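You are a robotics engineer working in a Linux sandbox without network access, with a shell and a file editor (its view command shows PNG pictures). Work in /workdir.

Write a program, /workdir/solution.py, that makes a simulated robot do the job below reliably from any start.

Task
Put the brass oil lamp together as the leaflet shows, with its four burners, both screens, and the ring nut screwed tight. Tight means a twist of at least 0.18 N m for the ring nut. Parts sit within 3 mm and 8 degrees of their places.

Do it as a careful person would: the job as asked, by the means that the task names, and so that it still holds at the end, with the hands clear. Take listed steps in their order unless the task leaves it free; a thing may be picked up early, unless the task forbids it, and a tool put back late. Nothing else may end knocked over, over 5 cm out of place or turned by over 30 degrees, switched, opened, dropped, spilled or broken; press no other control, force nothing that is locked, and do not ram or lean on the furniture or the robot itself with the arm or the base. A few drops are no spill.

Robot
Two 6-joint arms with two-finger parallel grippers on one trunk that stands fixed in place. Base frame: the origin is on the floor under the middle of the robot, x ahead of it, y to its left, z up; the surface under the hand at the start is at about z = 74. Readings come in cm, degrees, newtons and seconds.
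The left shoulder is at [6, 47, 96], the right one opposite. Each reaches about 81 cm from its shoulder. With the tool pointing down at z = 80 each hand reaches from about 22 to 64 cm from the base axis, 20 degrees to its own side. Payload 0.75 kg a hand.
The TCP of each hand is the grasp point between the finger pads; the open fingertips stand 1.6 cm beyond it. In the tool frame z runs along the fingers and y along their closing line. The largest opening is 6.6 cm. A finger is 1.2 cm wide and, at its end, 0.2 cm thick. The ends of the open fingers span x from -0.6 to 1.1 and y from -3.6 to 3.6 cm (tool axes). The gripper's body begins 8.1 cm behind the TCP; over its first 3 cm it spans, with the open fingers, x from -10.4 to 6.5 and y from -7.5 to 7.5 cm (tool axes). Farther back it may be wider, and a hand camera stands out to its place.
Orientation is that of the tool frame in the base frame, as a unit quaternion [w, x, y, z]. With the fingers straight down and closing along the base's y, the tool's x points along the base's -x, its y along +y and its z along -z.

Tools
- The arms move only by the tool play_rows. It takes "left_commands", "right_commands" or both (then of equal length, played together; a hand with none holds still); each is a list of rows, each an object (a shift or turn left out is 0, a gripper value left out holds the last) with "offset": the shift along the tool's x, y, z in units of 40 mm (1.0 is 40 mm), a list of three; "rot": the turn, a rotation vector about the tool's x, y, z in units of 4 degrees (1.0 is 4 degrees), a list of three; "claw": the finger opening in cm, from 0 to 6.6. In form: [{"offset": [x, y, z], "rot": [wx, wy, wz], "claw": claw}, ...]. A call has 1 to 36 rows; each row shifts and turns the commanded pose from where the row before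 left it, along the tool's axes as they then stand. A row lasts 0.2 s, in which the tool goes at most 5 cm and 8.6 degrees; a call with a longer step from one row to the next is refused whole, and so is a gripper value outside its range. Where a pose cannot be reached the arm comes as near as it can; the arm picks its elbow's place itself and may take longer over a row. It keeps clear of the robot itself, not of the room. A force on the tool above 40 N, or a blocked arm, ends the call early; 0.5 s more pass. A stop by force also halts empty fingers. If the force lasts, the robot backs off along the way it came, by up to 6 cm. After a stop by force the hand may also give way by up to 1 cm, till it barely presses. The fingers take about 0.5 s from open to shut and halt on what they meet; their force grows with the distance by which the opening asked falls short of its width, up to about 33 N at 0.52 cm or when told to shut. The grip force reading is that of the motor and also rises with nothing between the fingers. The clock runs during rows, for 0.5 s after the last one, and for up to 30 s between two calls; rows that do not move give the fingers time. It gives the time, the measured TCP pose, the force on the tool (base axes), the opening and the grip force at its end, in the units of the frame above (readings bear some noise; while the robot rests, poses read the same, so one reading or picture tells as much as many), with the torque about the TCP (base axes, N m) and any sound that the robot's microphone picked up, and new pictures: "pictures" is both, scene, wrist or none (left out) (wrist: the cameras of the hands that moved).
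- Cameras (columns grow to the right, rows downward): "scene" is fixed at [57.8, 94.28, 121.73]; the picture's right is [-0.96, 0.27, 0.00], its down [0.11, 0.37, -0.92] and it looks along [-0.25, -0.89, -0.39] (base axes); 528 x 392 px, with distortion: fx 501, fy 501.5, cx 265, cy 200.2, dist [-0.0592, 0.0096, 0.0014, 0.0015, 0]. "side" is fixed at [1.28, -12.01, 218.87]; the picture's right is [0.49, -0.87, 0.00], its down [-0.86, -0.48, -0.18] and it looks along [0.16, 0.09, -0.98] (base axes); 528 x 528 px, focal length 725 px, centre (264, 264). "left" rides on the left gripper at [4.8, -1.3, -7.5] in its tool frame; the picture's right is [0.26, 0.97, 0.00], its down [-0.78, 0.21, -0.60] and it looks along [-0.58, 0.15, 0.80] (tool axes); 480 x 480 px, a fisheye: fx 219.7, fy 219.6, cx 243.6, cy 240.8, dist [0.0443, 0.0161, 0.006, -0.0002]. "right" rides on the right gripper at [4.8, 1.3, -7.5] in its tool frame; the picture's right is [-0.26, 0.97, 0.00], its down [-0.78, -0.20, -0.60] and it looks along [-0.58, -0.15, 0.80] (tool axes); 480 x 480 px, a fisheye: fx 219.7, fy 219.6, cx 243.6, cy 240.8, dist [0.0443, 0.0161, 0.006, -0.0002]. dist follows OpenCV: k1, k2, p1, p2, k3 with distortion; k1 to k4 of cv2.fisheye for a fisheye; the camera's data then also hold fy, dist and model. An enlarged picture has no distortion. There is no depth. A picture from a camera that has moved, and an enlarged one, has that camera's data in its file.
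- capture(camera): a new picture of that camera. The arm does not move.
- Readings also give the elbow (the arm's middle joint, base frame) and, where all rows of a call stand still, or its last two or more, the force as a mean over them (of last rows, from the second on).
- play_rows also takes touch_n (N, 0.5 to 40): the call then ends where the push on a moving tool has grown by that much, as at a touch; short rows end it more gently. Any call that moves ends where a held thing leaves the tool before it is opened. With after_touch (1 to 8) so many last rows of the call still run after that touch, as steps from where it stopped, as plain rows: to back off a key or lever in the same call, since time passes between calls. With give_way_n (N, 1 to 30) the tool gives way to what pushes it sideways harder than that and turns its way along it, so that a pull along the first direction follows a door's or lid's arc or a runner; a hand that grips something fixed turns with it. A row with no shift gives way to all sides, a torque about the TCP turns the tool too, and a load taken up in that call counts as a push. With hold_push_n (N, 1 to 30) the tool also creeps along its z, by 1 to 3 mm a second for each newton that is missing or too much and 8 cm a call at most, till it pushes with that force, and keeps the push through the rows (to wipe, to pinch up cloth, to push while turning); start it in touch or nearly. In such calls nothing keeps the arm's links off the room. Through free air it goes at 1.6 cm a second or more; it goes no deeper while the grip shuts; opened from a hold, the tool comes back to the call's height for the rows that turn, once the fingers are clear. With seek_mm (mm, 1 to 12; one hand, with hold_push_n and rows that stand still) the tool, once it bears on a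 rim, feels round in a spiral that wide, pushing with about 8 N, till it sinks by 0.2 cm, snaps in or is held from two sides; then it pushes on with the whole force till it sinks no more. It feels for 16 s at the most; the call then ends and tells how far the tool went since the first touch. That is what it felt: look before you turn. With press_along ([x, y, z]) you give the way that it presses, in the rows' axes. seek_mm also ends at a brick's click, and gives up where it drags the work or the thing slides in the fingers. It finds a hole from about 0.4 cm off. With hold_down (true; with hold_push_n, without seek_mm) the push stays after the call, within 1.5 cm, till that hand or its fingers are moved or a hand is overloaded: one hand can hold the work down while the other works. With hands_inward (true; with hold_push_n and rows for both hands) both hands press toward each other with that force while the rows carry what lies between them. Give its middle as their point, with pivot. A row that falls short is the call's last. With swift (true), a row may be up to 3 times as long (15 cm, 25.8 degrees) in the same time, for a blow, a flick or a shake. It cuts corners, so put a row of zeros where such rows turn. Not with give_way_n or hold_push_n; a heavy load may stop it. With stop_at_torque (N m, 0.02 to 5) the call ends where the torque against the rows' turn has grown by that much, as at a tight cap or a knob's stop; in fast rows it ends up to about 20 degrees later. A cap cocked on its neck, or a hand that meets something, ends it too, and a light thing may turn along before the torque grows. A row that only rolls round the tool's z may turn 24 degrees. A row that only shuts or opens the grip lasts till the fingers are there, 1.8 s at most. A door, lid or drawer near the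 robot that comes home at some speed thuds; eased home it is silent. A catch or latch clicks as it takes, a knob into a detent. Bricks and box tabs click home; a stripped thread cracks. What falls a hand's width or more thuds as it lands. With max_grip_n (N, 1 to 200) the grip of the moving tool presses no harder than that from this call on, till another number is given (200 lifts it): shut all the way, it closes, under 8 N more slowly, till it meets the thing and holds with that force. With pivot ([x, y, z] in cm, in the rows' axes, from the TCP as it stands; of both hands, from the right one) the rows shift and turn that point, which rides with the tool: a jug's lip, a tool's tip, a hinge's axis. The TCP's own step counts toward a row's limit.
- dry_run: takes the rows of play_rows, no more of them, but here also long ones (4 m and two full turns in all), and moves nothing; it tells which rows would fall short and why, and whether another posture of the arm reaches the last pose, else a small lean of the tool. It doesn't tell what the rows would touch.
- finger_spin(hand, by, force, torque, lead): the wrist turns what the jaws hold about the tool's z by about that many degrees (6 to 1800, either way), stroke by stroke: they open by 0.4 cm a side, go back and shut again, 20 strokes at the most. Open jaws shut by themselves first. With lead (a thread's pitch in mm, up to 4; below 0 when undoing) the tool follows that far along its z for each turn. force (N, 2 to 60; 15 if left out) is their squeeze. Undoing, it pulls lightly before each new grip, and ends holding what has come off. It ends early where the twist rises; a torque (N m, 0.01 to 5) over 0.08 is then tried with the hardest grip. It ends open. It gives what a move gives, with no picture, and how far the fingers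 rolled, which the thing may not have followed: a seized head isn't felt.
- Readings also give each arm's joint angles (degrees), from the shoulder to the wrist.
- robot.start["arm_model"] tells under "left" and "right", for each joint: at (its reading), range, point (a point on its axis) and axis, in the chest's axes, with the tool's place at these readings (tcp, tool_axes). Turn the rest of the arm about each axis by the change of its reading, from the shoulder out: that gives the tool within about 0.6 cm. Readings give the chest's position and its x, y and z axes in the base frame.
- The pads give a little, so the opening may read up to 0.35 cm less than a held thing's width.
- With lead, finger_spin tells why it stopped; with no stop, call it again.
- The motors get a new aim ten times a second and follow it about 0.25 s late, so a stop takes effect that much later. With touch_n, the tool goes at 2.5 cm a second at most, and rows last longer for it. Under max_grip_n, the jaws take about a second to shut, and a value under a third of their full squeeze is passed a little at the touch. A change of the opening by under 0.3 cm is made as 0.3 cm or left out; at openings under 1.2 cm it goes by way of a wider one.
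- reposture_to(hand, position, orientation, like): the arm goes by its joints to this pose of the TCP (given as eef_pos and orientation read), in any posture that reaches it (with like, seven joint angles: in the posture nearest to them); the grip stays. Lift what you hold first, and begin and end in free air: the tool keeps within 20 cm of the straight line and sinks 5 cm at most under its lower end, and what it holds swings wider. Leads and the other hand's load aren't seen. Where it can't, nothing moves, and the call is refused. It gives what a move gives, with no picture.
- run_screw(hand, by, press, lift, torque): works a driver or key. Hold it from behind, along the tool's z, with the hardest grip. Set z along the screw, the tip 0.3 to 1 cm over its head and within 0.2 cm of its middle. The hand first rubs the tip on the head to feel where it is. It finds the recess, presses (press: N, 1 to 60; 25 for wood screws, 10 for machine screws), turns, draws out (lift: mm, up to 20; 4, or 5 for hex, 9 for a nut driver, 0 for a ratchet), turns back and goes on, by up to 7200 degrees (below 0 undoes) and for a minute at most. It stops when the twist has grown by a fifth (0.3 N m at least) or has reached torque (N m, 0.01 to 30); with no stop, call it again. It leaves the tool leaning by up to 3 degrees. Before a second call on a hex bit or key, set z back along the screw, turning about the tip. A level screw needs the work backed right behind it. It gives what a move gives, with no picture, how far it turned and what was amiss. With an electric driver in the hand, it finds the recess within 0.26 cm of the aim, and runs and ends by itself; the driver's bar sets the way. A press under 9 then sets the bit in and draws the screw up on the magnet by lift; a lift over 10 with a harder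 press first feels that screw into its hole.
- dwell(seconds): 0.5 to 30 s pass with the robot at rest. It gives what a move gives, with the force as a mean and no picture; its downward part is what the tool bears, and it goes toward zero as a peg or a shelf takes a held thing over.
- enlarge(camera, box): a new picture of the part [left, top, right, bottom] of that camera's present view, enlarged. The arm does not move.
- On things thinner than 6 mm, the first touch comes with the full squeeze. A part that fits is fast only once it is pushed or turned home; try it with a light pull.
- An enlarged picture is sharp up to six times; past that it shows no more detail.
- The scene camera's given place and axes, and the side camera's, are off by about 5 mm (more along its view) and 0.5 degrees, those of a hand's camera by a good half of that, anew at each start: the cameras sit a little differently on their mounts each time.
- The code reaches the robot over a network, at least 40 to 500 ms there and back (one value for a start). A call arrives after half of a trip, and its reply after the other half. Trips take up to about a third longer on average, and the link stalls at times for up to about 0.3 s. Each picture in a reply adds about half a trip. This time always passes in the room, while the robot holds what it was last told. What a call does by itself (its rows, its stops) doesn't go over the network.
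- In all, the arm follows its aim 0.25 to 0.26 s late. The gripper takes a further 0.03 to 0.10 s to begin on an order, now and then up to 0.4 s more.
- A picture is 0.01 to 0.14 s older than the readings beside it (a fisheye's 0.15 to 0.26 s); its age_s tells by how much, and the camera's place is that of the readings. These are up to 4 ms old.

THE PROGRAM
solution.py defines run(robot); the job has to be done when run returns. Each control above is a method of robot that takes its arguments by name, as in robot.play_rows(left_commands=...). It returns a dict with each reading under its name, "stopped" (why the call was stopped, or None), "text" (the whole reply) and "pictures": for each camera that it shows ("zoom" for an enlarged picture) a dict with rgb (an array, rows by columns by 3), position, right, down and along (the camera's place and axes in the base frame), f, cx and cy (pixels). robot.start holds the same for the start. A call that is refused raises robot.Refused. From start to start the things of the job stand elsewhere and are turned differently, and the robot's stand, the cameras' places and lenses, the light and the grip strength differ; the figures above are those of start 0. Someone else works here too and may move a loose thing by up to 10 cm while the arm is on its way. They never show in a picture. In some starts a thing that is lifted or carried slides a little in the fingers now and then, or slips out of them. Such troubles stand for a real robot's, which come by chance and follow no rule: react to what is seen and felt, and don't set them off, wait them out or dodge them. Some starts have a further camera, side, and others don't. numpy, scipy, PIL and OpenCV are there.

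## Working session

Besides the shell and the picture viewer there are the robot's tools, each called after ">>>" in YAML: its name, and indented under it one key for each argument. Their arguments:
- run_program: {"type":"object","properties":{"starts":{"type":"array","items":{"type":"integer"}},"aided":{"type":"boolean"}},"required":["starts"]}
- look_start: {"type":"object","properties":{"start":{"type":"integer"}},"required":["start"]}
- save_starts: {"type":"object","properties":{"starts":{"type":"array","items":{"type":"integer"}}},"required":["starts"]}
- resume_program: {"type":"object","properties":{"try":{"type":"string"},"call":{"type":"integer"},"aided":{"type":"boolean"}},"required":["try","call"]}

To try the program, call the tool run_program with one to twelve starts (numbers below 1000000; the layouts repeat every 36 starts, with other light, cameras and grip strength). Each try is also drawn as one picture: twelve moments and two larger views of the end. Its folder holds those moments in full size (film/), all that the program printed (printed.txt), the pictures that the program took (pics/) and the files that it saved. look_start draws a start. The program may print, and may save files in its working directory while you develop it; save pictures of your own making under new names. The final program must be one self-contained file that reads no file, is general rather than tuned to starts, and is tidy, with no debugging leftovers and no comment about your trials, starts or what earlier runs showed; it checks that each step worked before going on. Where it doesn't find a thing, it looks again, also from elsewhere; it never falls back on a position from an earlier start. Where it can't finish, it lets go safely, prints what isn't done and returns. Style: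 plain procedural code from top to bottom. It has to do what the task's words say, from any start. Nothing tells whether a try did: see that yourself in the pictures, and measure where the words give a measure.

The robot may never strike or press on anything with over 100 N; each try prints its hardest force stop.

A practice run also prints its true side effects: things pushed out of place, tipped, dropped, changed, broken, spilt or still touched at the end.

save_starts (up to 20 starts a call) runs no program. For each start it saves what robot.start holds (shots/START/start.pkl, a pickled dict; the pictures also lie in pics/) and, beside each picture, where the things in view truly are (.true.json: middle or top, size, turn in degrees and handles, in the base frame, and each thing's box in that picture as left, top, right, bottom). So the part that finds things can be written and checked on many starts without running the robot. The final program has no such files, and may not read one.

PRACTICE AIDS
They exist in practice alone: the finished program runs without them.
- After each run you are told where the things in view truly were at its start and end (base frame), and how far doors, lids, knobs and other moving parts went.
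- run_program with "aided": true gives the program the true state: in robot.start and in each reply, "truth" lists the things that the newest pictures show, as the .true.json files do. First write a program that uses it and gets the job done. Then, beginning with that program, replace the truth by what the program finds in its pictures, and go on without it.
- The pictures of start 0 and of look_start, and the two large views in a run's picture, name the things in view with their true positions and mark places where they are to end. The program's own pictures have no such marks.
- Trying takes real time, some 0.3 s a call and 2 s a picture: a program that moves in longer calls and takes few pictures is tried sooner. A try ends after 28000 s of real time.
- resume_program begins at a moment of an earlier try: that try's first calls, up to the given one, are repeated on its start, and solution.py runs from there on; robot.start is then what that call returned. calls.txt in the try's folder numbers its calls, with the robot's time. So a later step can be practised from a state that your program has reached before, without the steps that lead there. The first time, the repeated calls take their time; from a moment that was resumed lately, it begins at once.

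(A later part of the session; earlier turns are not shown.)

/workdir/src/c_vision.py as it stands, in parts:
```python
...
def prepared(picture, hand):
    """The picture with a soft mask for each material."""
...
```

>>> run_program:
  starts: [79,80,81,82,83,84,85,86,87,88,89,90]
  aided: true

```text
start 79: the program ran to its end; ended at 1284 s after 835 calls; force stops 0; side effects: none; picture: runs/044_start79/film.png
truly, at the start (base frame, cm): lamp foot middle [36.5, -0.1, 84.5], turned 162.0 degrees; baluster stem middle [53.0, -4.4, 76.2], turned 172.0 degrees; drip dish middle [40.9, 31.0, 75.2], turned 79.0 degrees; oil font middle [56.3, 11.3, 76.1], turned -85.0 degrees; wick burner middle [62.9, -0.1, 75.6], turned -63.0 degrees; wick burner middle [61.4, -13.9, 75.6], turned -161.0 degrees; wick burner middle [46.8, 2.0, 75.6], turned 74.0 degrees; wick burner middle [50.4, -45.6, 75.6], turned -43.0 degrees; copper lid middle [55.2, 22.9, 74.9], turned -104.0 degrees; screen bracket middle [61.8, -32.3, 74.7], turned 133.0 degrees; ball spacer middle [40.7, -43.9, 75.4], turned 6.0 degrees; green screen middle [48.5, -16.5, 78.2], turned -90.0 degrees; green screen middle [48.5, -22.5, 78.2], turned -90.0 degrees; ring nut middle [49.1, -31.0, 74.9], turned -147.0 degrees; burner holder middle [42.8, -19.2, 74.8], turned -90.0 degrees
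truly, at the end (base frame, cm): lamp foot middle [35.3, -5.0, 84.5], turned 162.0 degrees; baluster stem middle [35.3, -5.0, 78.8], turned 172.0 degrees; drip dish middle [35.3, -5.0, 82.3], turned -95.0 degrees; oil font middle [35.3, -5.0, 85.6], turned -133.0 degrees; wick burner middle [41.4, -4.8, 87.1], turned 41.0 degrees; wick burner middle [35.5, -11.2, 87.1], turned -130.0 degrees; wick burner middle [35.1, 1.3, 87.1], turned 106.0 degrees; wick burner middle [29.1, -5.2, 87.1], turned -17.0 degrees; copper lid middle [35.3, -5.0, 88.6], turned -133.0 degrees; screen bracket middle [35.3, -5.0, 90.2], turned -43.0 degrees; ball spacer middle [35.3, -5.0, 92.3], turned 97.0 degrees; green screen middle [30.0, 0.0, 93.4], turned -43.0 degrees; green screen middle [40.8, -10.2, 93.4], turned -43.0 degrees; ring nut middle [35.3, -4.9, 96.7], turned 54.0 degrees; burner holder middle [42.7, -19.3, 74.8], turned -90.0 degrees
the arm was stopped: stopped in row 4 (left hand): the held thing left the tool; the commanded pose is now the measured one
the lamp is put together
t 1283.2 pics 445 cpu 300

start 80: the program ran to its end; ended at 1583 s after 878 calls; force stops 0; side effects: none; picture: runs/044_start80/film.png
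truly, at the start (base frame, cm): lamp foot middle [49.3, 9.8, 84.5], turned 157.0 degrees; baluster stem middle [32.4, 16.4, 76.2], turned -145.0 degrees; drip dish middle [36.7, 53.1, 75.2], turned -97.0 degrees; oil font middle [50.1, 28.9, 76.1], turned -20.0 degrees; wick burner middle [27.6, -9.9, 75.6], turned 19.0 degrees; wick burner middle [35.3, 4.1, 75.6], turned 13.0 degrees; wick burner middle [39.9, 20.3, 75.6], turned -110.0 degrees; wick burner middle [27.4, 0.4, 75.6], turned -66.0 degrees; copper lid middle [52.5, 47.4, 74.9], turned -82.0 degrees; screen bracket middle [58.3, -8.6, 74.7], turned -73.0 degrees; ball spacer middle [28.1, -22.1, 75.4], turned -179.0 degrees; green screen middle [48.0, -5.8, 78.2], turned -94.0 degrees; green screen middle [47.5, -11.8, 78.2], turned -94.0 degrees; ring nut middle [40.6, -21.7, 74.9], turned 35.0 degrees; burner holder middle [42.0, -8.1, 74.8], turned -94.0 degrees
truly, at the end (base frame, cm): lamp foot middle [32.6, 5.6, 84.5], turned 154.0 degrees; baluster stem middle [32.6, 5.6, 78.8], turned -131.0 degrees; drip dish middle [32.6, 5.6, 82.3], turned -113.0 degrees; oil font middle [32.6, 5.7, 85.6], turned -30.0 degrees; wick burner middle [34.2, -0.3, 87.1], turned 18.0 degrees; wick burner middle [31.1, 11.7, 87.1], turned -2.0 degrees; wick burner middle [26.7, 4.1, 87.1], turned -111.0 degrees; wick burner middle [38.6, 7.3, 87.1], turned -65.0 degrees; copper lid middle [32.6, 5.7, 88.6], turned -143.0 degrees; screen bracket middle [32.6, 5.7, 90.2], turned -30.0 degrees; ball spacer middle [32.6, 5.7, 92.3], turned 166.0 degrees; green screen middle [26.2, 9.5, 93.4], turned -30.0 degrees; green screen middle [39.2, 1.8, 93.4], turned -30.0 degrees; ring nut middle [32.6, 5.6, 96.7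], turned 143.0 degrees
the lamp is put together
t 1581.5 pics 465 cpu 339

start 81: the program ran to its end; ended at 1607 s after 934 calls; force stops 0; side effects: none; picture: runs/044_start81/film.png
truly, at the start (base frame, cm): lamp foot middle [51.6, -6.8, 84.5], turned -15.0 degrees; baluster stem middle [40.0, -9.7, 76.2], turned -165.0 degrees; drip dish middle [37.0, 35.8, 75.2], turned -109.0 degrees; oil font middle [50.6, 16.3, 76.1], turned 169.0 degrees; wick burner middle [34.7, 14.1, 75.6], turned -141.0 degrees; wick burner middle [44.2, -35.4, 75.6], turned 82.0 degrees; wick burner middle [35.6, -34.9, 75.6], turned 168.0 degrees; wick burner middle [39.2, -2.9, 75.6], turned -167.0 degrees; copper lid middle [62.8, 31.0, 74.9], turned -114.0 degrees; screen bracket middle [57.1, -33.0, 74.7], turned 88.0 degrees; ball spacer middle [44.7, -43.5, 75.4], turned 35.0 degrees; green screen middle [44.4, -20.8, 78.2], turned -88.0 degrees; green screen middle [44.7, -26.8, 78.2], turned -88.0 degrees; ring nut middle [29.2, -35.8, 74.9], turned -140.0 degrees; burner holder middle [38.8, -23.7, 74.8], turned -88.0 degrees; leaflet middle [73.9, 2.3, 87.3], turned -93.0 degrees
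truly, at the end (base frame, cm): lamp foot middle [32.3, -6.5, 84.5], turned -15.0 degrees; baluster stem middle [32.3, -6.5, 78.8], turned -91.0 degrees; drip dish middle [32.3, -6.5, 82.3], turned 71.0 degrees; oil font middle [32.3, -6.5, 85.6], turned 135.0 degrees; wick burner middle [26.0, -6.5, 87.1], turned -162.0 degrees; wick burner middle [32.3, -12.7, 87.1], turned 158.0 degrees; wick burner middle [38.5, -6.6, 87.1], turned -124.0 degrees; wick burner middle [32.3, -0.4, 87.1], turned -156.0 degrees; copper lid middle [32.3, -6.5, 88.6], turned -161.0 degrees; screen bracket middle [32.3, -6.5, 90.2], turned 135.0 degrees; ball spacer middle [32.3, -6.5, 92.3], turned 108.0 degrees; green screen middle [26.9, -1.3, 93.4], turned -45.0 degrees; green screen middle [37.6, -11.8, 93.4], turned -45.0 degrees; ring nut middle [32.3, -6.4, 96.7], turned 37.0 degrees; burner holder middle [38.8, -23.8, 74.8], turned -88.0 degrees
the lamp is put together
t 1605.4 pics 497 cpu 277

start 82: the program ran to its end; ended at 1205 s after 877 calls; force stops 0; side effects: none; picture: runs/044_start82/film.png
truly, at the start (base frame, cm): lamp foot middle [52.9, 2.9, 84.5], turned -82.0 degrees; baluster stem middle [39.8, 30.8, 76.2], turned 30.0 degrees; drip dish middle [39.1, 47.0, 75.2], turned 12.0 degrees; oil font middle [50.0, 18.2, 76.1], turned 164.0 degrees; wick burner middle [32.9, 15.7, 75.6], turned 147.0 degrees; wick burner middle [40.6, -28.5, 75.6], turned -6.0 degrees; wick burner middle [36.3, 9.6, 75.6], turned -33.0 degrees; wick burner middle [32.1, -37.3, 75.6], turned 102.0 degrees; copper lid middle [55.9, 31.6, 74.9], turned -113.0 degrees; screen bracket middle [58.1, -21.5, 74.7], turned -88.0 degrees; ball spacer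 middle [49.0, -32.5, 75.4], turned 137.0 degrees; green screen middle [51.2, -13.4, 78.2], turned -92.0 degrees; green screen middle [50.9, -19.4, 78.2], turned -92.0 degrees; ring nut middle [31.2, -16.6, 74.9], turned 90.0 degrees; burner holder middle [45.3, -15.9, 74.8], turned -92.0 degrees
truly, at the end (base frame, cm): lamp foot middle [33.9, 4.1, 84.5], turned -84.0 degrees; baluster stem middle [34.0, 4.1, 78.8], turned 16.0 degrees; drip dish middle [33.9, 4.2, 82.3], turned -3.0 degrees; oil font middle [33.9, 4.1, 85.6], turned 164.0 degrees; wick burner middle [39.4, 7.1, 87.1], turned 177.0 degrees; wick burner middle [28.5, 1.1, 87.1], turned 9.0 degrees; wick burner middle [30.9, 9.6, 87.1], turned -62.0 degrees; wick burner middle [36.9, -1.3, 87.1], turned 177.0 degrees; copper lid middle [33.9, 4.1, 88.6], turned -158.0 degrees; screen bracket middle [34.0, 4.1, 90.2], turned 164.0 degrees; ball spacer middle [33.9, 4.1, 92.3], turned -178.0 degrees; green screen middle [41.1, 2.0, 93.4], turned -16.0 degrees; green screen middle [26.7, 6.1, 93.4], turned -16.0 degrees; ring nut middle [33.9, 4.1, 96.7], turned 164.0 degrees; burner holder middle [45.2, -16.0, 74.8], turned -93.0 degrees
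the lamp is put together
t 1204.9 pics 469 cpu 263

start 83: the program ran to its end; ended at 1207 s after 845 calls; force stops 0; side effects: none; picture: runs/044_start83/film.png
truly, at the start (base frame, cm): lamp foot middle [53.4, 5.4, 84.5], turned 104.0 degrees; baluster stem middle [30.4, 6.7, 76.2], turned -178.0 degrees; drip dish middle [37.9, 36.3, 75.2], turned -91.0 degrees; oil font middle [60.7, 29.1, 76.1], turned -176.0 degrees; wick burner middle [37.5, 4.9, 75.6], turned -132.0 degrees; wick burner middle [32.9, -29.1, 75.6], turned -40.0 degrees; wick burner middle [31.3, -33.4, 75.6], turned 16.0 degrees; wick burner middle [40.3, -27.9, 75.6], turned 103.0 degrees; copper lid middle [54.4, 44.6, 74.9], turned -117.0 degrees; screen bracket middle [55.7, -28.6, 74.7], turned -172.0 degrees; ball spacer middle [31.8, -24.2, 75.4], turned 84.0 degrees; green screen middle [48.2, -10.4, 78.2], turned -88.0 degrees; green screen middle [48.4, -16.4, 78.2], turned -88.0 degrees; ring nut middle [64.8, -15.9, 74.9], turned 65.0 degrees; burner holder middle [42.5, -13.4, 74.8], turned -88.0 degrees
truly, at the end (base frame, cm): lamp foot middle [34.6, 5.3, 84.5], turned 103.0 degrees; baluster stem middle [34.6, 5.3, 78.8], turned -179.0 degrees; drip dish middle [34.6, 5.4, 82.3], turned 177.0 degrees; oil font middle [34.5, 5.3, 85.6], turned 133.0 degrees; wick burner middle [34.3, -0.9, 87.1], turned -160.0 degrees; wick burner middle [40.7, 5.0, 87.1], turned -51.0 degrees; wick burner middle [34.8, 11.6, 87.1], turned -77.0 degrees; wick burner middle [28.4, 5.6, 87.1], turned 104.0 degrees; copper lid middle [34.6, 5.3, 88.6], turned -178.0 degrees; screen bracket middle [34.6, 5.3, 90.2], turned -48.0 degrees; ball spacer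 middle [34.5, 5.3, 92.3], turned 53.0 degrees; green screen middle [29.5, 10.9, 93.4], turned -48.0 degrees; green screen middle [39.6, -0.2, 93.4], turned -48.0 degrees; ring nut middle [34.6, 5.4, 96.7], turned 45.0 degrees; burner holder middle [42.5, -13.4, 74.8], turned -88.0 degrees
the lamp is put together
t 1207.2 pics 439 cpu 273

start 84: the program ran to its end; ended at 1522 s after 872 calls; force stops 1, the hardest at 40 N; side effects: none; picture: runs/044_start84/film.png
truly, at the start (base frame, cm): lamp foot middle [38.8, 3.8, 84.5], turned 42.0 degrees; baluster stem middle [58.2, 0.8, 76.2], turned -23.0 degrees; drip dish middle [41.0, 29.6, 75.2], turned 93.0 degrees; oil font middle [69.8, 24.2, 76.1], turned 76.0 degrees; wick burner middle [61.5, -35.9, 75.6], turned -3.0 degrees; wick burner middle [59.0, -17.2, 75.6], turned -46.0 degrees; wick burner middle [65.4, -27.6, 75.6], turned -149.0 degrees; wick burner middle [36.4, -35.9, 75.6], turned 100.0 degrees; copper lid middle [57.4, 27.5, 74.9], turned -72.0 degrees; screen bracket middle [52.9, -10.2, 74.7], turned 91.0 degrees; ball spacer middle [30.2, -26.1, 75.4], turned -65.0 degrees; green screen middle [49.0, -23.7, 78.2], turned -91.0 degrees; green screen middle [48.8, -29.7, 78.2], turned -91.0 degrees; ring nut middle [65.8, -10.3, 74.9], turned 34.0 degrees; burner holder middle [43.1, -26.4, 74.8], turned -91.0 degrees
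truly, at the end (base frame, cm): lamp foot middle [35.1, -7.1, 84.5], turned 39.0 degrees; baluster stem middle [35.1, -7.1, 78.8], turned 33.0 degrees; drip dish middle [35.0, -7.1, 82.3], turned -60.0 degrees; oil font middle [35.0, -7.1, 85.6], turned 72.0 degrees; wick burner middle [37.9, -12.7, 87.1], turned 82.0 degrees; wick burner middle [32.2, -1.6, 87.1], turned -54.0 degrees; wick burner middle [29.5, -9.9, 87.1], turned -150.0 degrees; wick burner middle [40.5, -4.3, 87.1], turned 162.0 degrees; copper lid middle [35.0, -7.1, 88.6], turned -121.0 degrees; screen bracket middle [35.0, -7.1, 90.2], turned -18.0 degrees; ball spacer middle [35.0, -7.1, 92.3], turned 5.0 degrees; green screen middle [42.1, -9.5, 93.4], turned -18.0 degrees; green screen middle [27.7, -4.7, 93.4], turned -18.0 degrees; ring nut middle [35.0, -7.1, 96.7], turned -173.0 degrees; burner holder middle [43.1, -26.3, 74.8], turned -92.0 degrees
the font is not between the fingers
the arm was stopped: stopped in row 12 (left hand): the force on the tool passed its limit at 40 N (the readings are from after the stop); the commanded pose is now the measured one
the lamp is put together
t 1521.0 pics 447 cpu 302

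start 85: the program ran to its end; ended at 1354 s after 849 calls; force stops 0; side effects: none; picture: runs/044_start85/film.png
truly, at the start (base frame, cm): lamp foot middle [43.5, 9.0, 84.5], turned -90.0 degrees; baluster stem middle [26.8, 6.7, 76.2], turned -72.0 degrees; drip dish middle [34.2, 50.7, 75.2], turned -135.0 degrees; oil font middle [43.6, 25.4, 76.1], turned -138.0 degrees; wick burner middle [24.7, -5.3, 75.6], turned 66.0 degrees; wick burner middle [37.3, -18.7, 75.6], turned 17.0 degrees; wick burner middle [35.8, -23.8, 75.6], turned 82.0 degrees; wick burner middle [59.6, -13.1, 75.6], turned -144.0 degrees; copper lid middle [60.3, 41.3, 74.9], turned -55.0 degrees; screen bracket middle [55.0, 2.4, 74.7], turned -90.0 degrees; ball spacer middle [30.7, -22.8, 75.4], turned 157.0 degrees; green screen middle [42.9, -5.6, 78.2], turned -91.0 degrees; green screen middle [42.8, -11.6, 78.2], turned -91.0 degrees; ring nut middle [47.1, -24.8, 74.9], turned 22.0 degrees; burner holder middle [37.1, -8.2, 74.8], turned -91.0 degrees
truly, at the end (base frame, cm): lamp foot middle [32.4, 9.8, 84.5], turned -91.0 degrees; baluster stem middle [32.3, 9.8, 78.8], turned -13.0 degrees; drip dish middle [32.4, 9.8, 82.3], turned 120.0 degrees; oil font middle [32.4, 9.8, 85.6], turned -119.0 degrees; wick burner middle [30.7, 15.8, 87.1], turned 162.0 degrees; wick burner middle [26.4, 8.1, 87.1], turned 19.0 degrees; wick burner middle [38.3, 11.5, 87.1], turned -172.0 degrees; wick burner middle [34.0, 3.9, 87.1], turned -116.0 degrees; copper lid middle [32.4, 9.8, 88.6], turned -116.0 degrees; screen bracket middle [32.4, 9.8, 90.2], turned -29.0 degrees; ball spacer middle [32.4, 9.8, 92.3], turned -114.0 degrees; green screen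 middle [38.9, 6.1, 93.4], turned -29.0 degrees; green screen middle [26.0, 13.4, 93.4], turned -29.0 degrees; ring nut middle [32.4, 9.9, 96.7], turned 84.0 degrees
the lamp is put together
t 1353.7 pics 458 cpu 344

start 86: the program ran to its end; ended at 8868 s after 5856 calls; force stops 0; side effects: none; picture: runs/044_start86/film.png
truly, at the start (base frame, cm): lamp foot middle [56.7, 7.6, 84.5], turned 32.0 degrees; baluster stem middle [35.4, 6.1, 76.2], turned -138.0 degrees; drip dish middle [41.9, 43.4, 75.2], turned -173.0 degrees; oil font middle [56.3, 26.3, 76.1], turned 0.0 degrees; wick burner middle [43.4, 17.0, 75.6], turned -112.0 degrees; wick burner middle [60.0, -28.2, 75.6], turned 155.0 degrees; wick burner middle [43.9, 9.9, 75.6], turned 102.0 degrees; wick burner middle [61.2, -6.1, 75.6], turned -76.0 degrees; copper lid middle [65.9, 37.5, 74.9], turned -61.0 degrees; screen bracket middle [49.4, -22.4, 74.7], turned 169.0 degrees; ball spacer middle [36.4, -24.4, 75.4], turned -69.0 degrees; green screen middle [47.5, -8.8, 78.2], turned -98.0 degrees; green screen middle [46.6, -14.8, 78.2], turned -98.0 degrees; ring nut middle [54.6, -6.8, 74.9], turned 124.0 degrees; burner holder middle [41.4, -10.7, 74.8], turned -98.0 degrees
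truly, at the end (base frame, cm): lamp foot middle [34.9, 7.6, 84.5], turned 34.0 degrees; baluster stem middle [34.8, 7.6, 78.8], turned 102.0 degrees; drip dish middle [34.9, 7.6, 82.3], turned -157.0 degrees; oil font middle [34.8, 7.6, 85.6], turned -45.0 degrees; wick burner middle [28.6, 7.6, 87.1], turned -82.0 degrees; wick burner middle [60.0, -28.2, 75.6], turned 155.0 degrees; wick burner middle [34.8, 13.9, 87.1], turned 101.0 degrees; wick burner middle [61.2, -6.1, 75.6], turned -76.0 degrees; copper lid middle [65.9, 37.5, 74.9], turned -61.0 degrees; screen bracket middle [49.4, -22.4, 74.7], turned 169.0 degrees; ball spacer middle [36.4, -24.4, 75.4], turned -69.0 degrees; green screen middle [47.5, -8.8, 78.2], turned -98.0 degrees; green screen middle [46.6, -14.8, 78.2], turned -98.0 degrees; ring nut middle [54.6, -6.8, 74.9], turned 124.0 degrees
not found: burner
not done: burner 3, burner 4, lid, bracket, spacer, nut, straightening, tightening, screen 1, screen 2, inspection
t 8867.8 pics 3972 cpu 2203

start 87: the program ran to its end; ended at 1146 s after 852 calls; force stops 0; side effects: none; picture: runs/044_start87/film.png
truly, at the start (base frame, cm): lamp foot middle [38.4, 6.1, 84.5], turned 82.0 degrees; baluster stem middle [52.4, 23.2, 76.2], turned 43.0 degrees; drip dish middle [34.3, 53.4, 75.2], turned 138.0 degrees; oil font middle [39.3, 24.2, 76.1], turned -154.0 degrees; wick burner middle [40.6, -23.7, 75.6], turned 173.0 degrees; wick burner middle [26.5, -1.6, 75.6], turned 160.0 degrees; wick burner middle [28.8, -31.5, 75.6], turned -158.0 degrees; wick burner middle [36.0, -26.9, 75.6], turned 55.0 degrees; copper lid middle [59.2, 44.9, 74.9], turned -104.0 degrees; screen bracket middle [54.2, 4.2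, 74.7], turned -98.0 degrees; ball spacer middle [48.3, -28.4, 75.4], turned 126.0 degrees; green screen middle [45.5, -10.4, 78.2], turned -88.0 degrees; green screen middle [45.7, -16.4, 78.2], turned -88.0 degrees; ring nut middle [59.1, -14.7, 74.9], turned -46.0 degrees; burner holder middle [39.8, -13.3, 74.8], turned -88.0 degrees; leaflet middle [76.8, 11.7, 87.3], turned -97.0 degrees
truly, at the end (base frame, cm): lamp foot middle [35.6, 6.5, 84.5], turned 81.0 degrees; baluster stem middle [35.6, 6.5, 78.8], turned 11.0 degrees; drip dish middle [35.6, 6.5, 82.3], turned 122.0 degrees; oil font middle [35.6, 6.6, 85.6], turned 148.0 degrees; wick burner middle [37.0, 0.5, 87.1], turned -138.0 degrees; wick burner middle [41.6, 8.0, 87.1], turned 156.0 degrees; wick burner middle [34.2, 12.6, 87.1], turned 85.0 degrees; wick burner middle [29.6, 5.2, 87.1], turned 36.0 degrees; copper lid middle [35.6, 6.5, 88.6], turned -166.0 degrees; screen bracket middle [35.6, 6.5, 90.2], turned -31.0 degrees; ball spacer middle [35.6, 6.5, 92.3], turned 123.0 degrees; green screen middle [41.9, 2.8, 93.4], turned -31.0 degrees; green screen middle [29.2, 10.4, 93.4], turned -31.0 degrees; ring nut middle [35.6, 6.6, 96.7], turned 40.0 degrees; burner holder middle [39.8, -13.3, 74.8], turned -88.0 degrees
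the lamp is put together
t 1145.7 pics 465 cpu 254

start 88: the program ran to its end; ended at 1475 s after 1053 calls; force stops 0; side effects: none; picture: runs/044_start88/film.png
truly, at the start (base frame, cm): lamp foot middle [39.2, 9.0, 84.5], turned -101.0 degrees; baluster stem middle [41.9, -11.6, 76.2], turned -93.0 degrees; drip dish middle [40.1, 35.5, 75.2], turned -23.0 degrees; oil font middle [58.6, 12.6, 76.1], turned -65.0 degrees; wick burner middle [50.0, -0.9, 75.6], turned 57.0 degrees; wick burner middle [58.5, -12.4, 75.6], turned 161.0 degrees; wick burner middle [39.2, -37.1, 75.6], turned 90.0 degrees; wick burner middle [47.7, -9.1, 75.6], turned -79.0 degrees; copper lid middle [59.4, 34.1, 74.9], turned -81.0 degrees; screen bracket middle [52.0, -40.4, 74.7], turned -29.0 degrees; ball spacer middle [34.4, -34.2, 75.4], turned -3.0 degrees; green screen middle [55.9, -21.6, 78.2], turned -98.0 degrees; green screen middle [55.0, -27.6, 78.2], turned -98.0 degrees; ring nut middle [58.5, -4.6, 74.9], turned 132.0 degrees; burner holder middle [49.8, -23.6, 74.8], turned -98.0 degrees
truly, at the end (base frame, cm): lamp foot middle [34.6, -5.3, 84.5], turned -100.0 degrees; baluster stem middle [34.5, -5.2, 78.8], turned -122.0 degrees; drip dish middle [34.6, -5.2, 82.3], turned -27.0 degrees; oil font middle [34.6, -5.3, 85.6], turned -104.0 degrees; wick burner middle [39.9, -2.1, 87.1], turned 72.0 degrees; wick burner middle [29.2, -8.5, 87.1], turned -169.0 degrees; wick burner middle [37.8, -10.6, 87.1], turned 165.0 degrees; wick burner middle [31.4, 0.0, 87.1], turned -169.0 degrees; copper lid middle [34.5, -5.3, 88.6], turned -126.0 degrees; screen bracket middle [34.6, -5.3, 90.2], turned -14.0 degrees; ball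 spacer middle [34.5, -5.3, 92.3], turned 57.0 degrees; green screen middle [27.3, -3.5, 93.4], turned -14.0 degrees; green screen middle [42.0, -7.2, 93.4], turned -14.0 degrees; ring nut middle [34.5, -5.2, 96.7], turned 159.0 degrees; burner holder middle [49.8, -23.6, 74.8], turned -98.0 degrees
the dish can't be lined up
the lamp is put together
t 1475.0 pics 612 cpu 364

start 89: the program ran to its end; ended at 1447 s after 853 calls; force stops 0; side effects: none; picture: runs/044_start89/film.png
truly, at the start (base frame, cm): lamp foot middle [40.7, -2.9, 84.5], turned 80.0 degrees; baluster stem middle [46.0, 23.0, 76.2], turned -146.0 degrees; drip dish middle [31.7, 24.4, 75.2], turned 79.0 degrees; oil font middle [49.8, 12.7, 76.1], turned -95.0 degrees; wick burner middle [52.8, -14.2, 75.6], turned -122.0 degrees; wick burner middle [38.6, -36.6, 75.6], turned -8.0 degrees; wick burner middle [38.9, -12.9, 75.6], turned -86.0 degrees; wick burner middle [53.1, -24.2, 75.6], turned -70.0 degrees; copper lid middle [61.7, 25.1, 74.9], turned -92.0 degrees; screen bracket middle [55.7, -38.0, 74.7], turned -112.0 degrees; ball spacer middle [31.3, -34.1, 75.4], turned 119.0 degrees; green screen middle [43.5, -21.5, 78.2], turned -90.0 degrees; green screen middle [43.5, -27.5, 78.2], turned -90.0 degrees; ring nut middle [33.1, -50.3, 74.9], turned 86.0 degrees; burner holder middle [37.8, -24.2, 74.8], turned -90.0 degrees; leaflet middle [76.2, -6.9, 87.3], turned -88.0 degrees
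truly, at the end (base frame, cm): lamp foot middle [32.7, 5.5, 84.5], turned 78.0 degrees; baluster stem middle [32.7, 5.4, 78.8], turned 17.0 degrees; drip dish middle [32.7, 5.4, 82.3], turned -90.0 degrees; oil font middle [32.7, 5.5, 85.6], turned -137.0 degrees; wick burner middle [32.4, -0.7, 87.1], turned -78.0 degrees; wick burner middle [32.9, 11.7, 87.1], turned -86.0 degrees; wick burner middle [26.5, 5.7, 87.1], turned -66.0 degrees; wick burner middle [38.9, 5.3, 87.1], turned -39.0 degrees; copper lid middle [32.7, 5.5, 88.6], turned -139.0 degrees; screen bracket middle [32.7, 5.5, 90.2], turned -48.0 degrees; ball spacer middle [32.7, 5.5, 92.3], turned 94.0 degrees; green screen middle [27.7, 11.1, 93.4], turned -48.0 degrees; green screen middle [37.8, -0.1, 93.4], turned -48.0 degrees; ring nut middle [32.7, 5.5, 96.7], turned 83.0 degrees; burner holder middle [37.7, -24.3, 74.8], turned -90.0 degrees
the arm was stopped: stopped in row 9 (right hand): the held thing left the tool; the commanded pose is now the measured one
the lamp is put together
t 1446.2 pics 450 cpu 266

start 90: the program ran to its end; ended at 1154 s after 797 calls; force stops 0; side effects: none; picture: runs/044_start90/film.png
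truly, at the start (base frame, cm): lamp foot middle [27.1, -4.3, 84.5], turned 57.0 degrees; baluster stem middle [46.6, 9.5, 76.2], turned -52.0 degrees; drip dish middle [30.0, 36.7, 75.2], turned 176.0 degrees; oil font middle [35.7, 12.8, 76.1], turned 111.0 degrees; wick burner middle [38.3, -13.9, 75.6], turned 7.0 degrees; wick burner middle [52.1, -21.1, 75.6], turned 32.0 degrees; wick burner middle [50.7, -4.2, 75.6], turned 155.0 degrees; wick burner middle [31.4, -30.6, 75.6], turned -164.0 degrees; copper lid middle [48.6, 26.9, 74.9], turned -93.0 degrees; screen bracket middle [45.6, -24.4, 74.7], turned -84.0 degrees; ball spacer middle [30.7, -43.3, 75.4], turned 83.0 degrees; green screen middle [37.2, -19.6, 78.2], turned -91.0 degrees; green screen middle [37.1, -25.6, 78.2], turned -91.0 degrees; ring nut middle [38.4, -42.7, 74.9], turned 33.0 degrees; burner holder middle [31.4, -22.3, 74.8], turned -91.0 degrees; leaflet middle [68.5, -16.9, 87.3], turned -87.0 degrees
truly, at the end (base frame, cm): lamp foot middle [27.1, -4.4, 84.5], turned 57.0 degrees; baluster stem middle [27.1, -4.4, 78.8], turned -83.0 degrees; drip dish middle [27.1, -4.4, 82.3], turned -35.0 degrees; oil font middle [27.1, -4.4, 85.6], turned 89.0 degrees; wick burner middle [22.8, 0.1, 87.1], turned -33.0 degrees; wick burner middle [31.4, -8.8, 87.1], turned 65.0 degrees; wick burner middle [22.6, -8.7, 87.1], turned 169.0 degrees; wick burner middle [31.6, -0.1, 87.1], turned -124.0 degrees; copper lid middle [27.1, -4.4, 88.6], turned -123.0 degrees; screen bracket middle [27.0, -4.4, 90.2], turned 179.0 degrees; ball spacer middle [27.1, -4.4, 92.3], turned 158.0 degrees; green screen middle [34.3, -4.6, 93.4], turned -1.0 degrees; green screen middle [19.3,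 -4.2, 93.4], turned -1.0 degrees; ring nut middle [27.1, -4.3, 96.7], turned 96.0 degrees; burner holder middle [31.4, -22.3, 74.8], turned -91.0 degrees
the arm was stopped: stopped in row 6 (left hand): the held thing left the tool; the commanded pose is now the measured one
the lamp is put together
t 1154.2 pics 425 cpu 247
```

```bash
cd /workdir/runs; grep -h -E "== work_on|TROUBLE" 044_start86/log.txt | head -30 | cut -c1-120; echo; awk '/== work_on burner/{n++} n==2' 044_start86/log.txt | head -5;  grep -n -E "> (lose|find_again|search)" 044_start86/log.txt | head; for r in 044_*; do grep -H -E "route.*(TIGHT|NONE)" $r/log.txt | cut -c1-150; done | head -60
```

```text
   0.0 == work_on survey cpu 0
 172.5 == work_on foot cpu 50
 215.1 == work_on foot cpu 59
 263.7 == work_on foot cpu 81
 293.7 == work_on foot cpu 86
 293.7 == work_on stem cpu 89
 369.8 == work_on dish cpu 105
 460.8 == work_on font cpu 126
 538.1 == work_on burner 1 cpu 153
 701.0 == work_on burner 1 cpu 196
 861.5 == work_on burner 1 cpu 238
 927.7 == work_on burner 1 cpu 262
 979.3 == work_on burner 1 cpu 271
1134.0 == work_on burner 1 cpu 308
1286.2 == work_on burner 1 cpu 341
1338.7 == work_on burner 3 cpu 352
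1499.2 == work_on burner 3 cpu 393
1649.5 == work_on burner 3 cpu 426
1801.0 == work_on burner 3 cpu 459
1952.2 == work_on burner 3 cpu 495
2103.6 == work_on burner 3 cpu 528
2256.6 == work_on burner 3 cpu 560
2402.1 == work_on burner 3 cpu 589
2554.2 == work_on burner 3 cpu 625
2617.7 == work_on burner 3 cpu 646
2771.2 == work_on burner 3 cpu 676
2922.3 == work_on burner 3 cpu 709
3068.5 == work_on burner 3 cpu 738
3213.9 == work_on burner 3 cpu 766
3360.6 == work_on burner 3 cpu 794

 701.0 == work_on burner 1 cpu 196
 701.0 > move burner 4
 701.0 > grasp burner 4
 711.4   move right call 499 [ 60.29 -27.9   84.32] az 0 tilt 25 miss [ 0.08 -0.13  0.21] 0.3 F [3.5, 1.4, 3.7] w 3.58
 711.4 > take_command right
16:  15.8 > search
907: 550.7 > find_again right burner 4
908: 550.7 > lose burner 4
916: 550.7 > search
1094: 712.2 > find_again right burner 4
1095: 712.2 > lose burner 4
1101: 712.2 > search
1279: 872.2 > find_again right burner 3
1280: 872.2 > lose burner 3
1286: 872.2 > search
044_start80/log.txt: 544.7   route left TIGHT min 0.93 at 0/24 ends 0.93 3.22 font
044_start83/log.txt: 741.2   route left NONE
044_start83/log.txt: 858.3   route right TIGHT min 0.59 at 48/49 ends 4.00 0.59 nut
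044_start83/log.txt: 895.1   route right TIGHT min 0.64 at 0/50 ends 0.64 4.00 None
044_start83/log.txt: 895.1   route right TIGHT min 0.64 at 0/50 ends 0.64 4.00 None
044_start85/log.txt:1285.6   route right TIGHT min 0.87 at 0/25 ends 0.87 3.72 None
044_start87/log.txt:1076.2   route right TIGHT min 0.93 at 6/29 ends 1.00 3.77 None
044_start88/log.txt:1143.2   route right TIGHT min 0.73 at 0/58 ends 0.73 2.82 None
044_start89/log.txt: 842.3   route left NONE
044_start90/log.txt: 722.6   route left NONE
044_start90/log.txt: 722.6   route left NONE
044_start90/log.txt:1111.1   route left NONE
044_start90/log.txt:1111.1   route left NONE
044_start90/log.txt:1111.1   route left NONE
044_start90/log.txt:1111.1   route left NONE
```

```bash
cd /workdir/runs/044_start86; sed -n 895,918p log.txt | cut -c1-210; sed -n 1085,1101p log.txt | cut -c1-210; sed -n 1272,1286p log.txt | cut -c1-210; du -sh .; df -h /workdir | tail -1
```

```text
 538.1      -> font at [35.2   8.03 83.5 ] moved [-0.05  0.04  0.01] [ 0.21  0.12 -0.39] true [34.8, 7.6, 85.6] yaw -45.0 tilt 0 err [ 0.41  0.42 -0.  ]
 538.1   fit f353 pic 225 right font: e0.74 f0.93 s0.5 n243
 538.1      -> font at [35.21  8.02 83.5 ] moved [ 0.   -0.02 -0.  ] [-0.04 -0.06 -0.07] true [34.8, 7.6, 85.6] yaw -45.0 tilt 0 err [ 0.41  0.41 -0.  ]
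 538.1   off font [-0.    0.    0.01] [ 0.17  0.06 -0.42]
 538.1 STATE 09burner1 call 382
 538.1 == work_on burner 1 cpu 153
 538.1 > move burner 4
 538.1 > grasp burner 4
 545.6   move left call 383 [ 30.11  41.96 105.97] az -0 tilt 10 miss [ 0.09 -0.02 -0.02] 0.3 F [7.2, -2.6, 2.3] w 6.6
 549.9   move right call 384 [ 60.37 -27.78  84.31] az 30 tilt 25 miss [0.13 0.06 0.1 ] 0.3 F [-13.8, -3.6, 1.5] w 3.58
 549.9 > take_command right
 550.7   fit f354 pic 226 right burner 4: e0.58 f0.46 s0.4 n197 BAD
 550.7 > find_again right burner 4
 550.7 > lose burner 4
 550.7 > scan right
 550.7   fit f355 pic 228 right burner 3: e0.68 f0.62 s1.1 n89
 550.7      -> burner 3 at [61.35 -5.71 74.  ] moved [-0.02 -0.02 -0.  ] [ 0. -0.  0.] true [61.2, -6.1, 75.6] yaw -76.0 tilt 0 err [ 0.15  0.39 -0.  ]
 550.7   fit f356 pic 229 right burner guess: e0.61 f0.48 s0.4 n243 BAD
 550.7   fit f357 pic 229 right burner guess: e0.36 f0.71 s0.7 n247 BAD
 550.7   fit f358 pic 229 right burner guess: e0.36 f0.70 s1.0 n234 BAD
 550.7   fit f359 pic 229 right burner guess: e0.22 f0.52 s1.1 n234 BAD
 550.7 > search
 558.4   move right call 390 [ 30.12 -42.05 105.91] az -1 tilt 10 miss [ 0.15 -0.05 -0.03] 0.3 F [8.0, 3.9, 4.2] w 6.58
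 559.4   move left call 391 [ 30.05  42.04 105.98] az 1 tilt 10 miss [ 0.05  0.04 -0.02] 0.4 F [-4.5, 2.8, -5.6] w 6.6
 701.0   fit f423 pic 308 right burner guess: e0.62 f0.83 s3.0 n105
 701.0   fit f424 pic 308 right burner guess: e0.50 f0.66 s1.9 n101 BAD
 701.0 STATE 10burner1 call 498
 701.0 == work_on burner 1 cpu 196
 701.0 > move burner 4
 701.0 > grasp burner 4
 711.4   move right call 499 [ 60.29 -27.9   84.32] az 0 tilt 25 miss [ 0.08 -0.13  0.21] 0.3 F [3.5, 1.4, 3.7] w 3.58
 711.4 > take_command right
 712.2   fit f425 pic 309 right burner 4: e0.62 f0.50 s0.3 n196 BAD
 712.2 > find_again right burner 4
 712.2 > lose burner 4
 712.2 > scan right
 712.2   fit f426 pic 311 right burner guess: e0.61 f0.48 s0.3 n240 BAD
 712.2   fit f427 pic 311 right burner guess: e0.35 f0.71 s0.4 n242 BAD
 712.2   fit f428 pic 311 right burner guess: e0.33 f0.68 s0.8 n231 BAD
 712.2   fit f429 pic 311 right burner guess: e0.23 f0.50 s0.9 n257 BAD
 712.2 > search
 861.5 STATE 11burner1 call 614
 861.5 == work_on burner 1 cpu 238
 861.5 > move burner 3
 861.5 > grasp burner 3
 871.4   move right call 615 [61.38 -5.82 84.24] az 45 tilt 35 miss [0.15 0.04 0.17] 0.3 F [-1.1, -1.5, 3.4] w 3.58
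 871.4 > take_command right
 872.2   fit f495 pic 393 right burner 3: e0.63 f0.46 s0.4 n166 BAD
 872.2 > find_again right burner 3
 872.2 > lose burner 3
 872.2 > scan right
 872.2   fit f496 pic 399 right burner guess: e0.61 f0.43 s0.1 n206 BAD
 872.2   fit f497 pic 399 right burner guess: e0.26 f0.50 s1.6 n202 BAD
 872.2   fit f498 pic 399 right burner guess: e0.29 f0.66 s1.0 n209 BAD
 872.2   fit f499 pic 399 right burner guess: e0.36 f0.62 s0.8 n198 BAD
 872.2 > search
1.6G	.
/dev/vda        252G   29G   53G  36% /
```

```bash
cd /workdir; cat > dev/mk.py <<'E'
import sys,glob,os,cv2,numpy as np
src=''.join(open(f).read() for f in sorted(glob.glob('/workdir/src/[a-c]_*.py')))
exec(src)
run=sys.argv[1]
fs=[f for f in sorted(glob.glob(f'/workdir/runs/{run}/pics/*.png'),key=lambda f:int(os.path.basename(f).split('_')[0])) if not os.path.basename(f).startswith('000')]
cols=[]
for a in sys.argv[2:]:
    k,f=a.split(':')
    im=cv2.imread(fs[int(k)-1]); p=prepared({'rgb':im[...,::-1]},'left')
    g=cv2.imread(glob.glob(f'/workdir/runs/{run}/f{int(f):03d}_*')[0])
    m=(np.dstack([p['wick'],p['brass'],p['dark']*0.5])*255).astype(np.uint8)
    cols.append(np.vstack([cv2.resize(x,(380,380)) for x in (im,g,m)]))
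cv2.imwrite('/workdir/dev/v.png',np.hstack(cols))
E
python dev/mk.py 044_start86 226:354 309:425 393:495 228:355
```

```text
(no output)
```

View /workdir/dev/v.png

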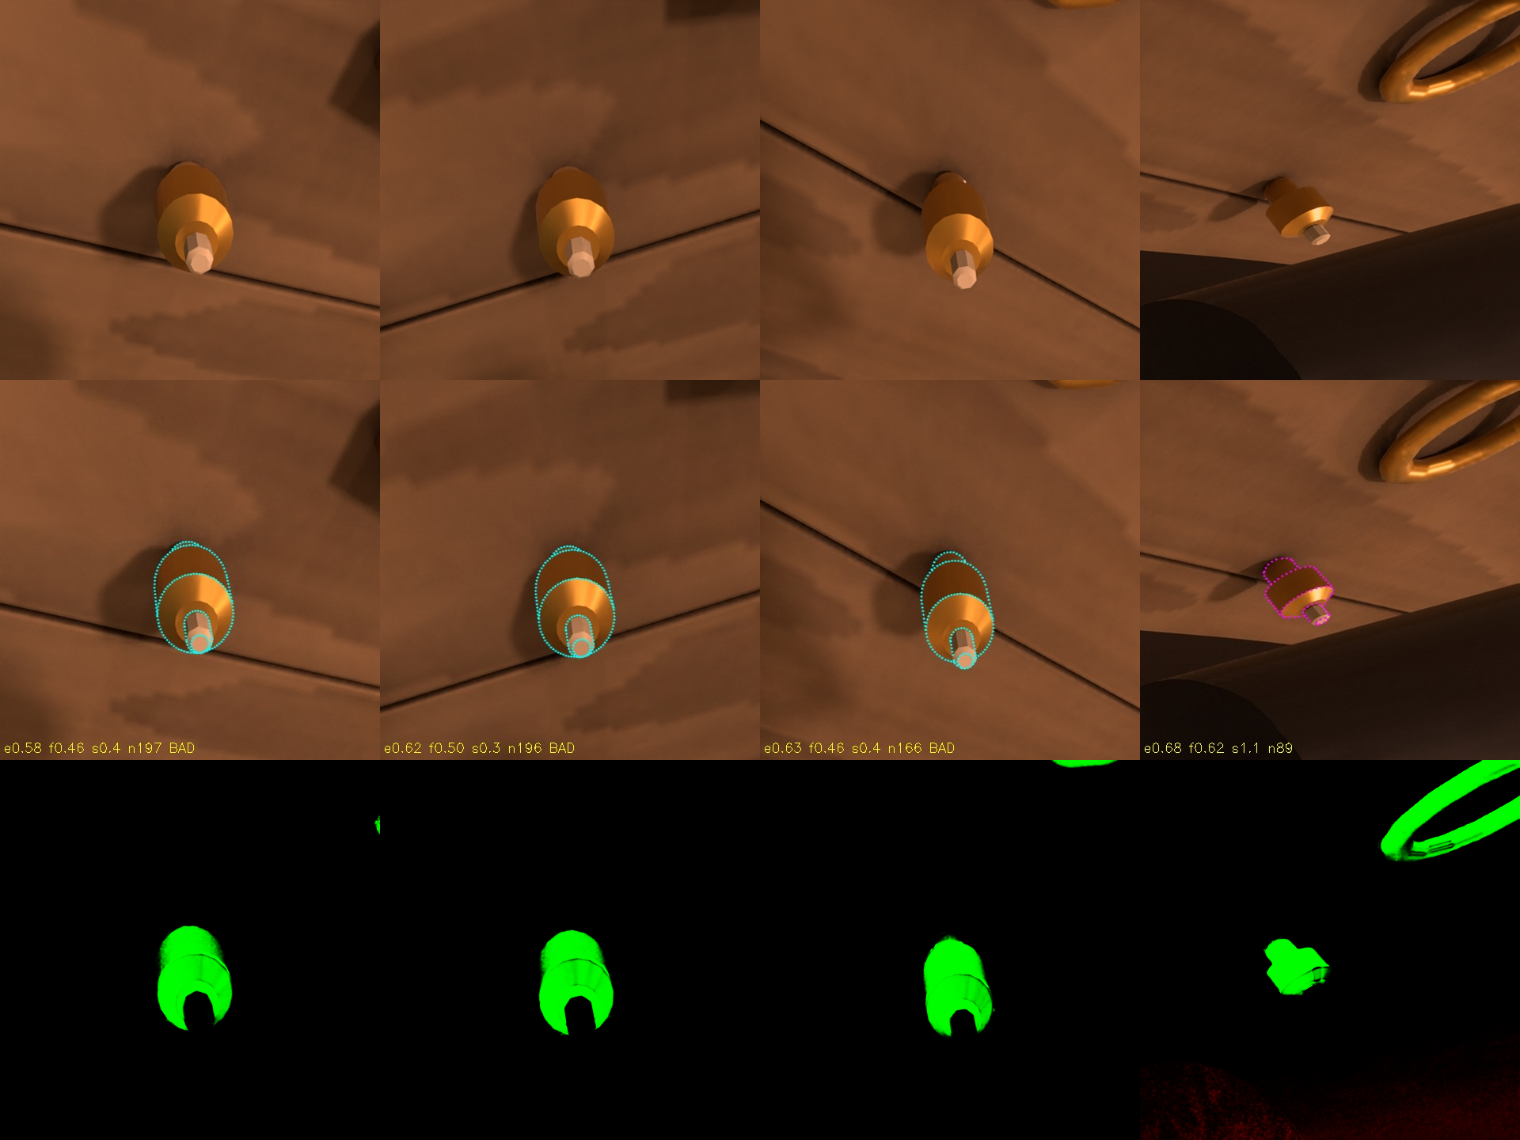

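```bash
cd /workdir; python - <<'E'
import glob,os,cv2,numpy as np
run='044_start86'
fs=sorted(glob.glob(f'/workdir/runs/{run}/pics/*.png'),key=lambda f:int(os.path.basename(f).split('_')[0]))
w=[f for f in fs if 'zoom' not in f][:14]
w+=[f'/workdir/runs/{run}/film/'+x for x in sorted(os.listdir(f'/workdir/runs/{run}/film'))[:1]]
ims=[]
for f in w:
    im=cv2.resize(cv2.imread(f),(300,300),interpolation=cv2.INTER_AREA); cv2.putText(im,os.path.basename(f),(3,14),0,.5,(0,255,255),1); ims.append(im)
while len(ims)%5: ims.append(0*ims[0])
cv2.imwrite('/workdir/dev/v.png',np.vstack([np.hstack(ims[k:k+5]) for k in range(0,len(ims),5)]))
E
```

```text
(no output)
```

View /workdir/dev/v.png

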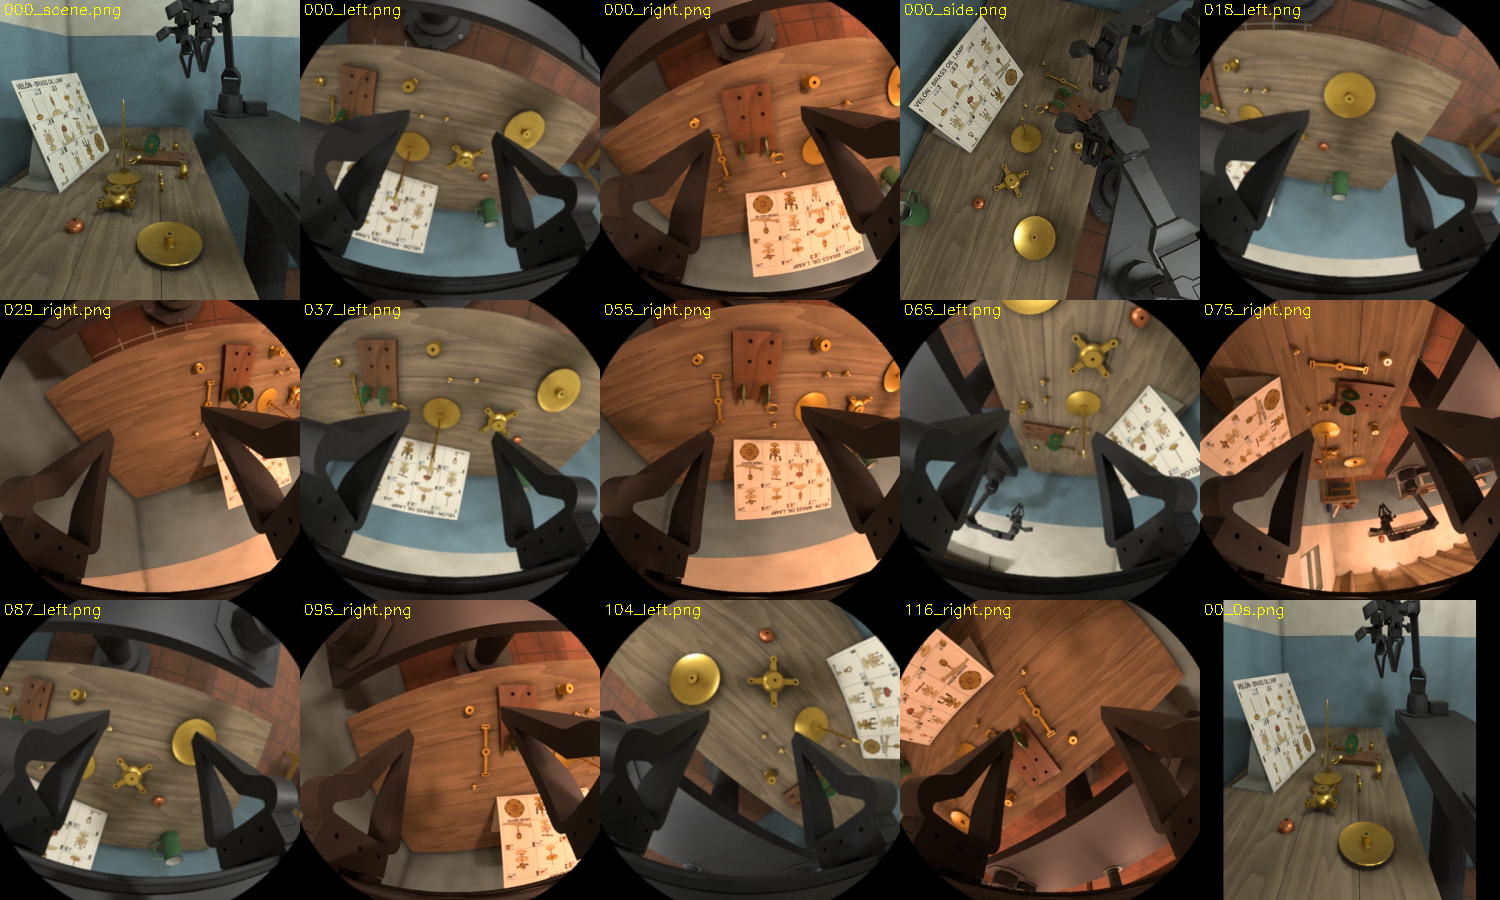

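>>> save_starts:
  starts: [2000,2001,2002,2003,2004,2005,2006,2007,2008,2009,2010,2011,2012,2013,2014,2015,2016,2017,2018,2019]

```text
shots/2000: start.pkl, pics/000_scene.true.json, pics/000_right.true.json, pics/000_left.true.json, pics/000_side.true.json
shots/2001: start.pkl, pics/000_scene.true.json, pics/000_right.true.json, pics/000_left.true.json, pics/000_side.true.json
shots/2002: start.pkl, pics/000_scene.true.json, pics/000_right.true.json, pics/000_left.true.json, pics/000_side.true.json
shots/2003: start.pkl, pics/000_scene.true.json, pics/000_right.true.json, pics/000_left.true.json, pics/000_side.true.json
shots/2004: start.pkl, pics/000_scene.true.json, pics/000_right.true.json, pics/000_left.true.json, pics/000_side.true.json
shots/2005: start.pkl, pics/000_scene.true.json, pics/000_right.true.json, pics/000_left.true.json, pics/000_side.true.json
shots/2006: start.pkl, pics/000_scene.true.json, pics/000_right.true.json, pics/000_left.true.json, pics/000_side.true.json
shots/2007: start.pkl, pics/000_scene.true.json, pics/000_right.true.json, pics/000_left.true.json, pics/000_side.true.json
shots/2008: start.pkl, pics/000_scene.true.json, pics/000_right.true.json, pics/000_left.true.json, pics/000_side.true.json
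shots/2009: start.pkl, pics/000_scene.true.json, pics/000_right.true.json, pics/000_left.true.json, pics/000_side.true.json
shots/2010: start.pkl, pics/000_scene.true.json, pics/000_right.true.json, pics/000_left.true.json, pics/000_side.true.json
shots/2011: start.pkl, pics/000_scene.true.json, pics/000_right.true.json, pics/000_left.true.json, pics/000_side.true.json
shots/2012: start.pkl, pics/000_scene.true.json, pics/000_right.true.json, pics/000_left.true.json, pics/000_side.true.json
shots/2013: start.pkl, pics/000_scene.true.json, pics/000_right.true.json, pics/000_left.true.json, pics/000_side.true.json
shots/2014: start.pkl, pics/000_scene.true.json, pics/000_right.true.json, pics/000_left.true.json, pics/000_side.true.json
shots/2015: start.pkl, pics/000_scene.true.json, pics/000_right.true.json, pics/000_left.true.json, pics/000_side.true.json
shots/2016: start.pkl, pics/000_scene.true.json, pics/000_right.true.json, pics/000_left.true.json, pics/000_side.true.json
shots/2017: start.pkl, pics/000_scene.true.json, pics/000_right.true.json, pics/000_left.true.json, pics/000_side.true.json
shots/2018: start.pkl, pics/000_scene.true.json, pics/000_right.true.json, pics/000_left.true.json, pics/000_side.true.json
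shots/2019: start.pkl, pics/000_scene.true.json, pics/000_right.true.json, pics/000_left.true.json, pics/000_side.true.json
```

```bash
cd /workdir; ls shots | wc -l; ls shots/2000 shots/2000/pics; cat runs/044_start86/pics/000_right.json
```

```text
66
shots/2000:
pics
start.pkl

shots/2000/pics:
000_left.json
000_left.png
000_left.true.json
000_right.json
000_right.png
000_right.true.json
000_scene.json
000_scene.png
000_scene.true.json
000_side.json
000_side.png
000_side.true.json
{"position": [29.5, -7.86, 108.54], "right": [0.2558, 0.9666, -0.0135], "down": [0.7797, -0.1981, 0.5941], "along": [0.5716, -0.1625, -0.8042], "f": 219.7, "cx": 243.6, "cy": 240.8, "fy": 219.6, "dist": [0.0443, 0.0161, 0.006, -0.0002], "model": "fisheye", "age_s": 0.227}
```

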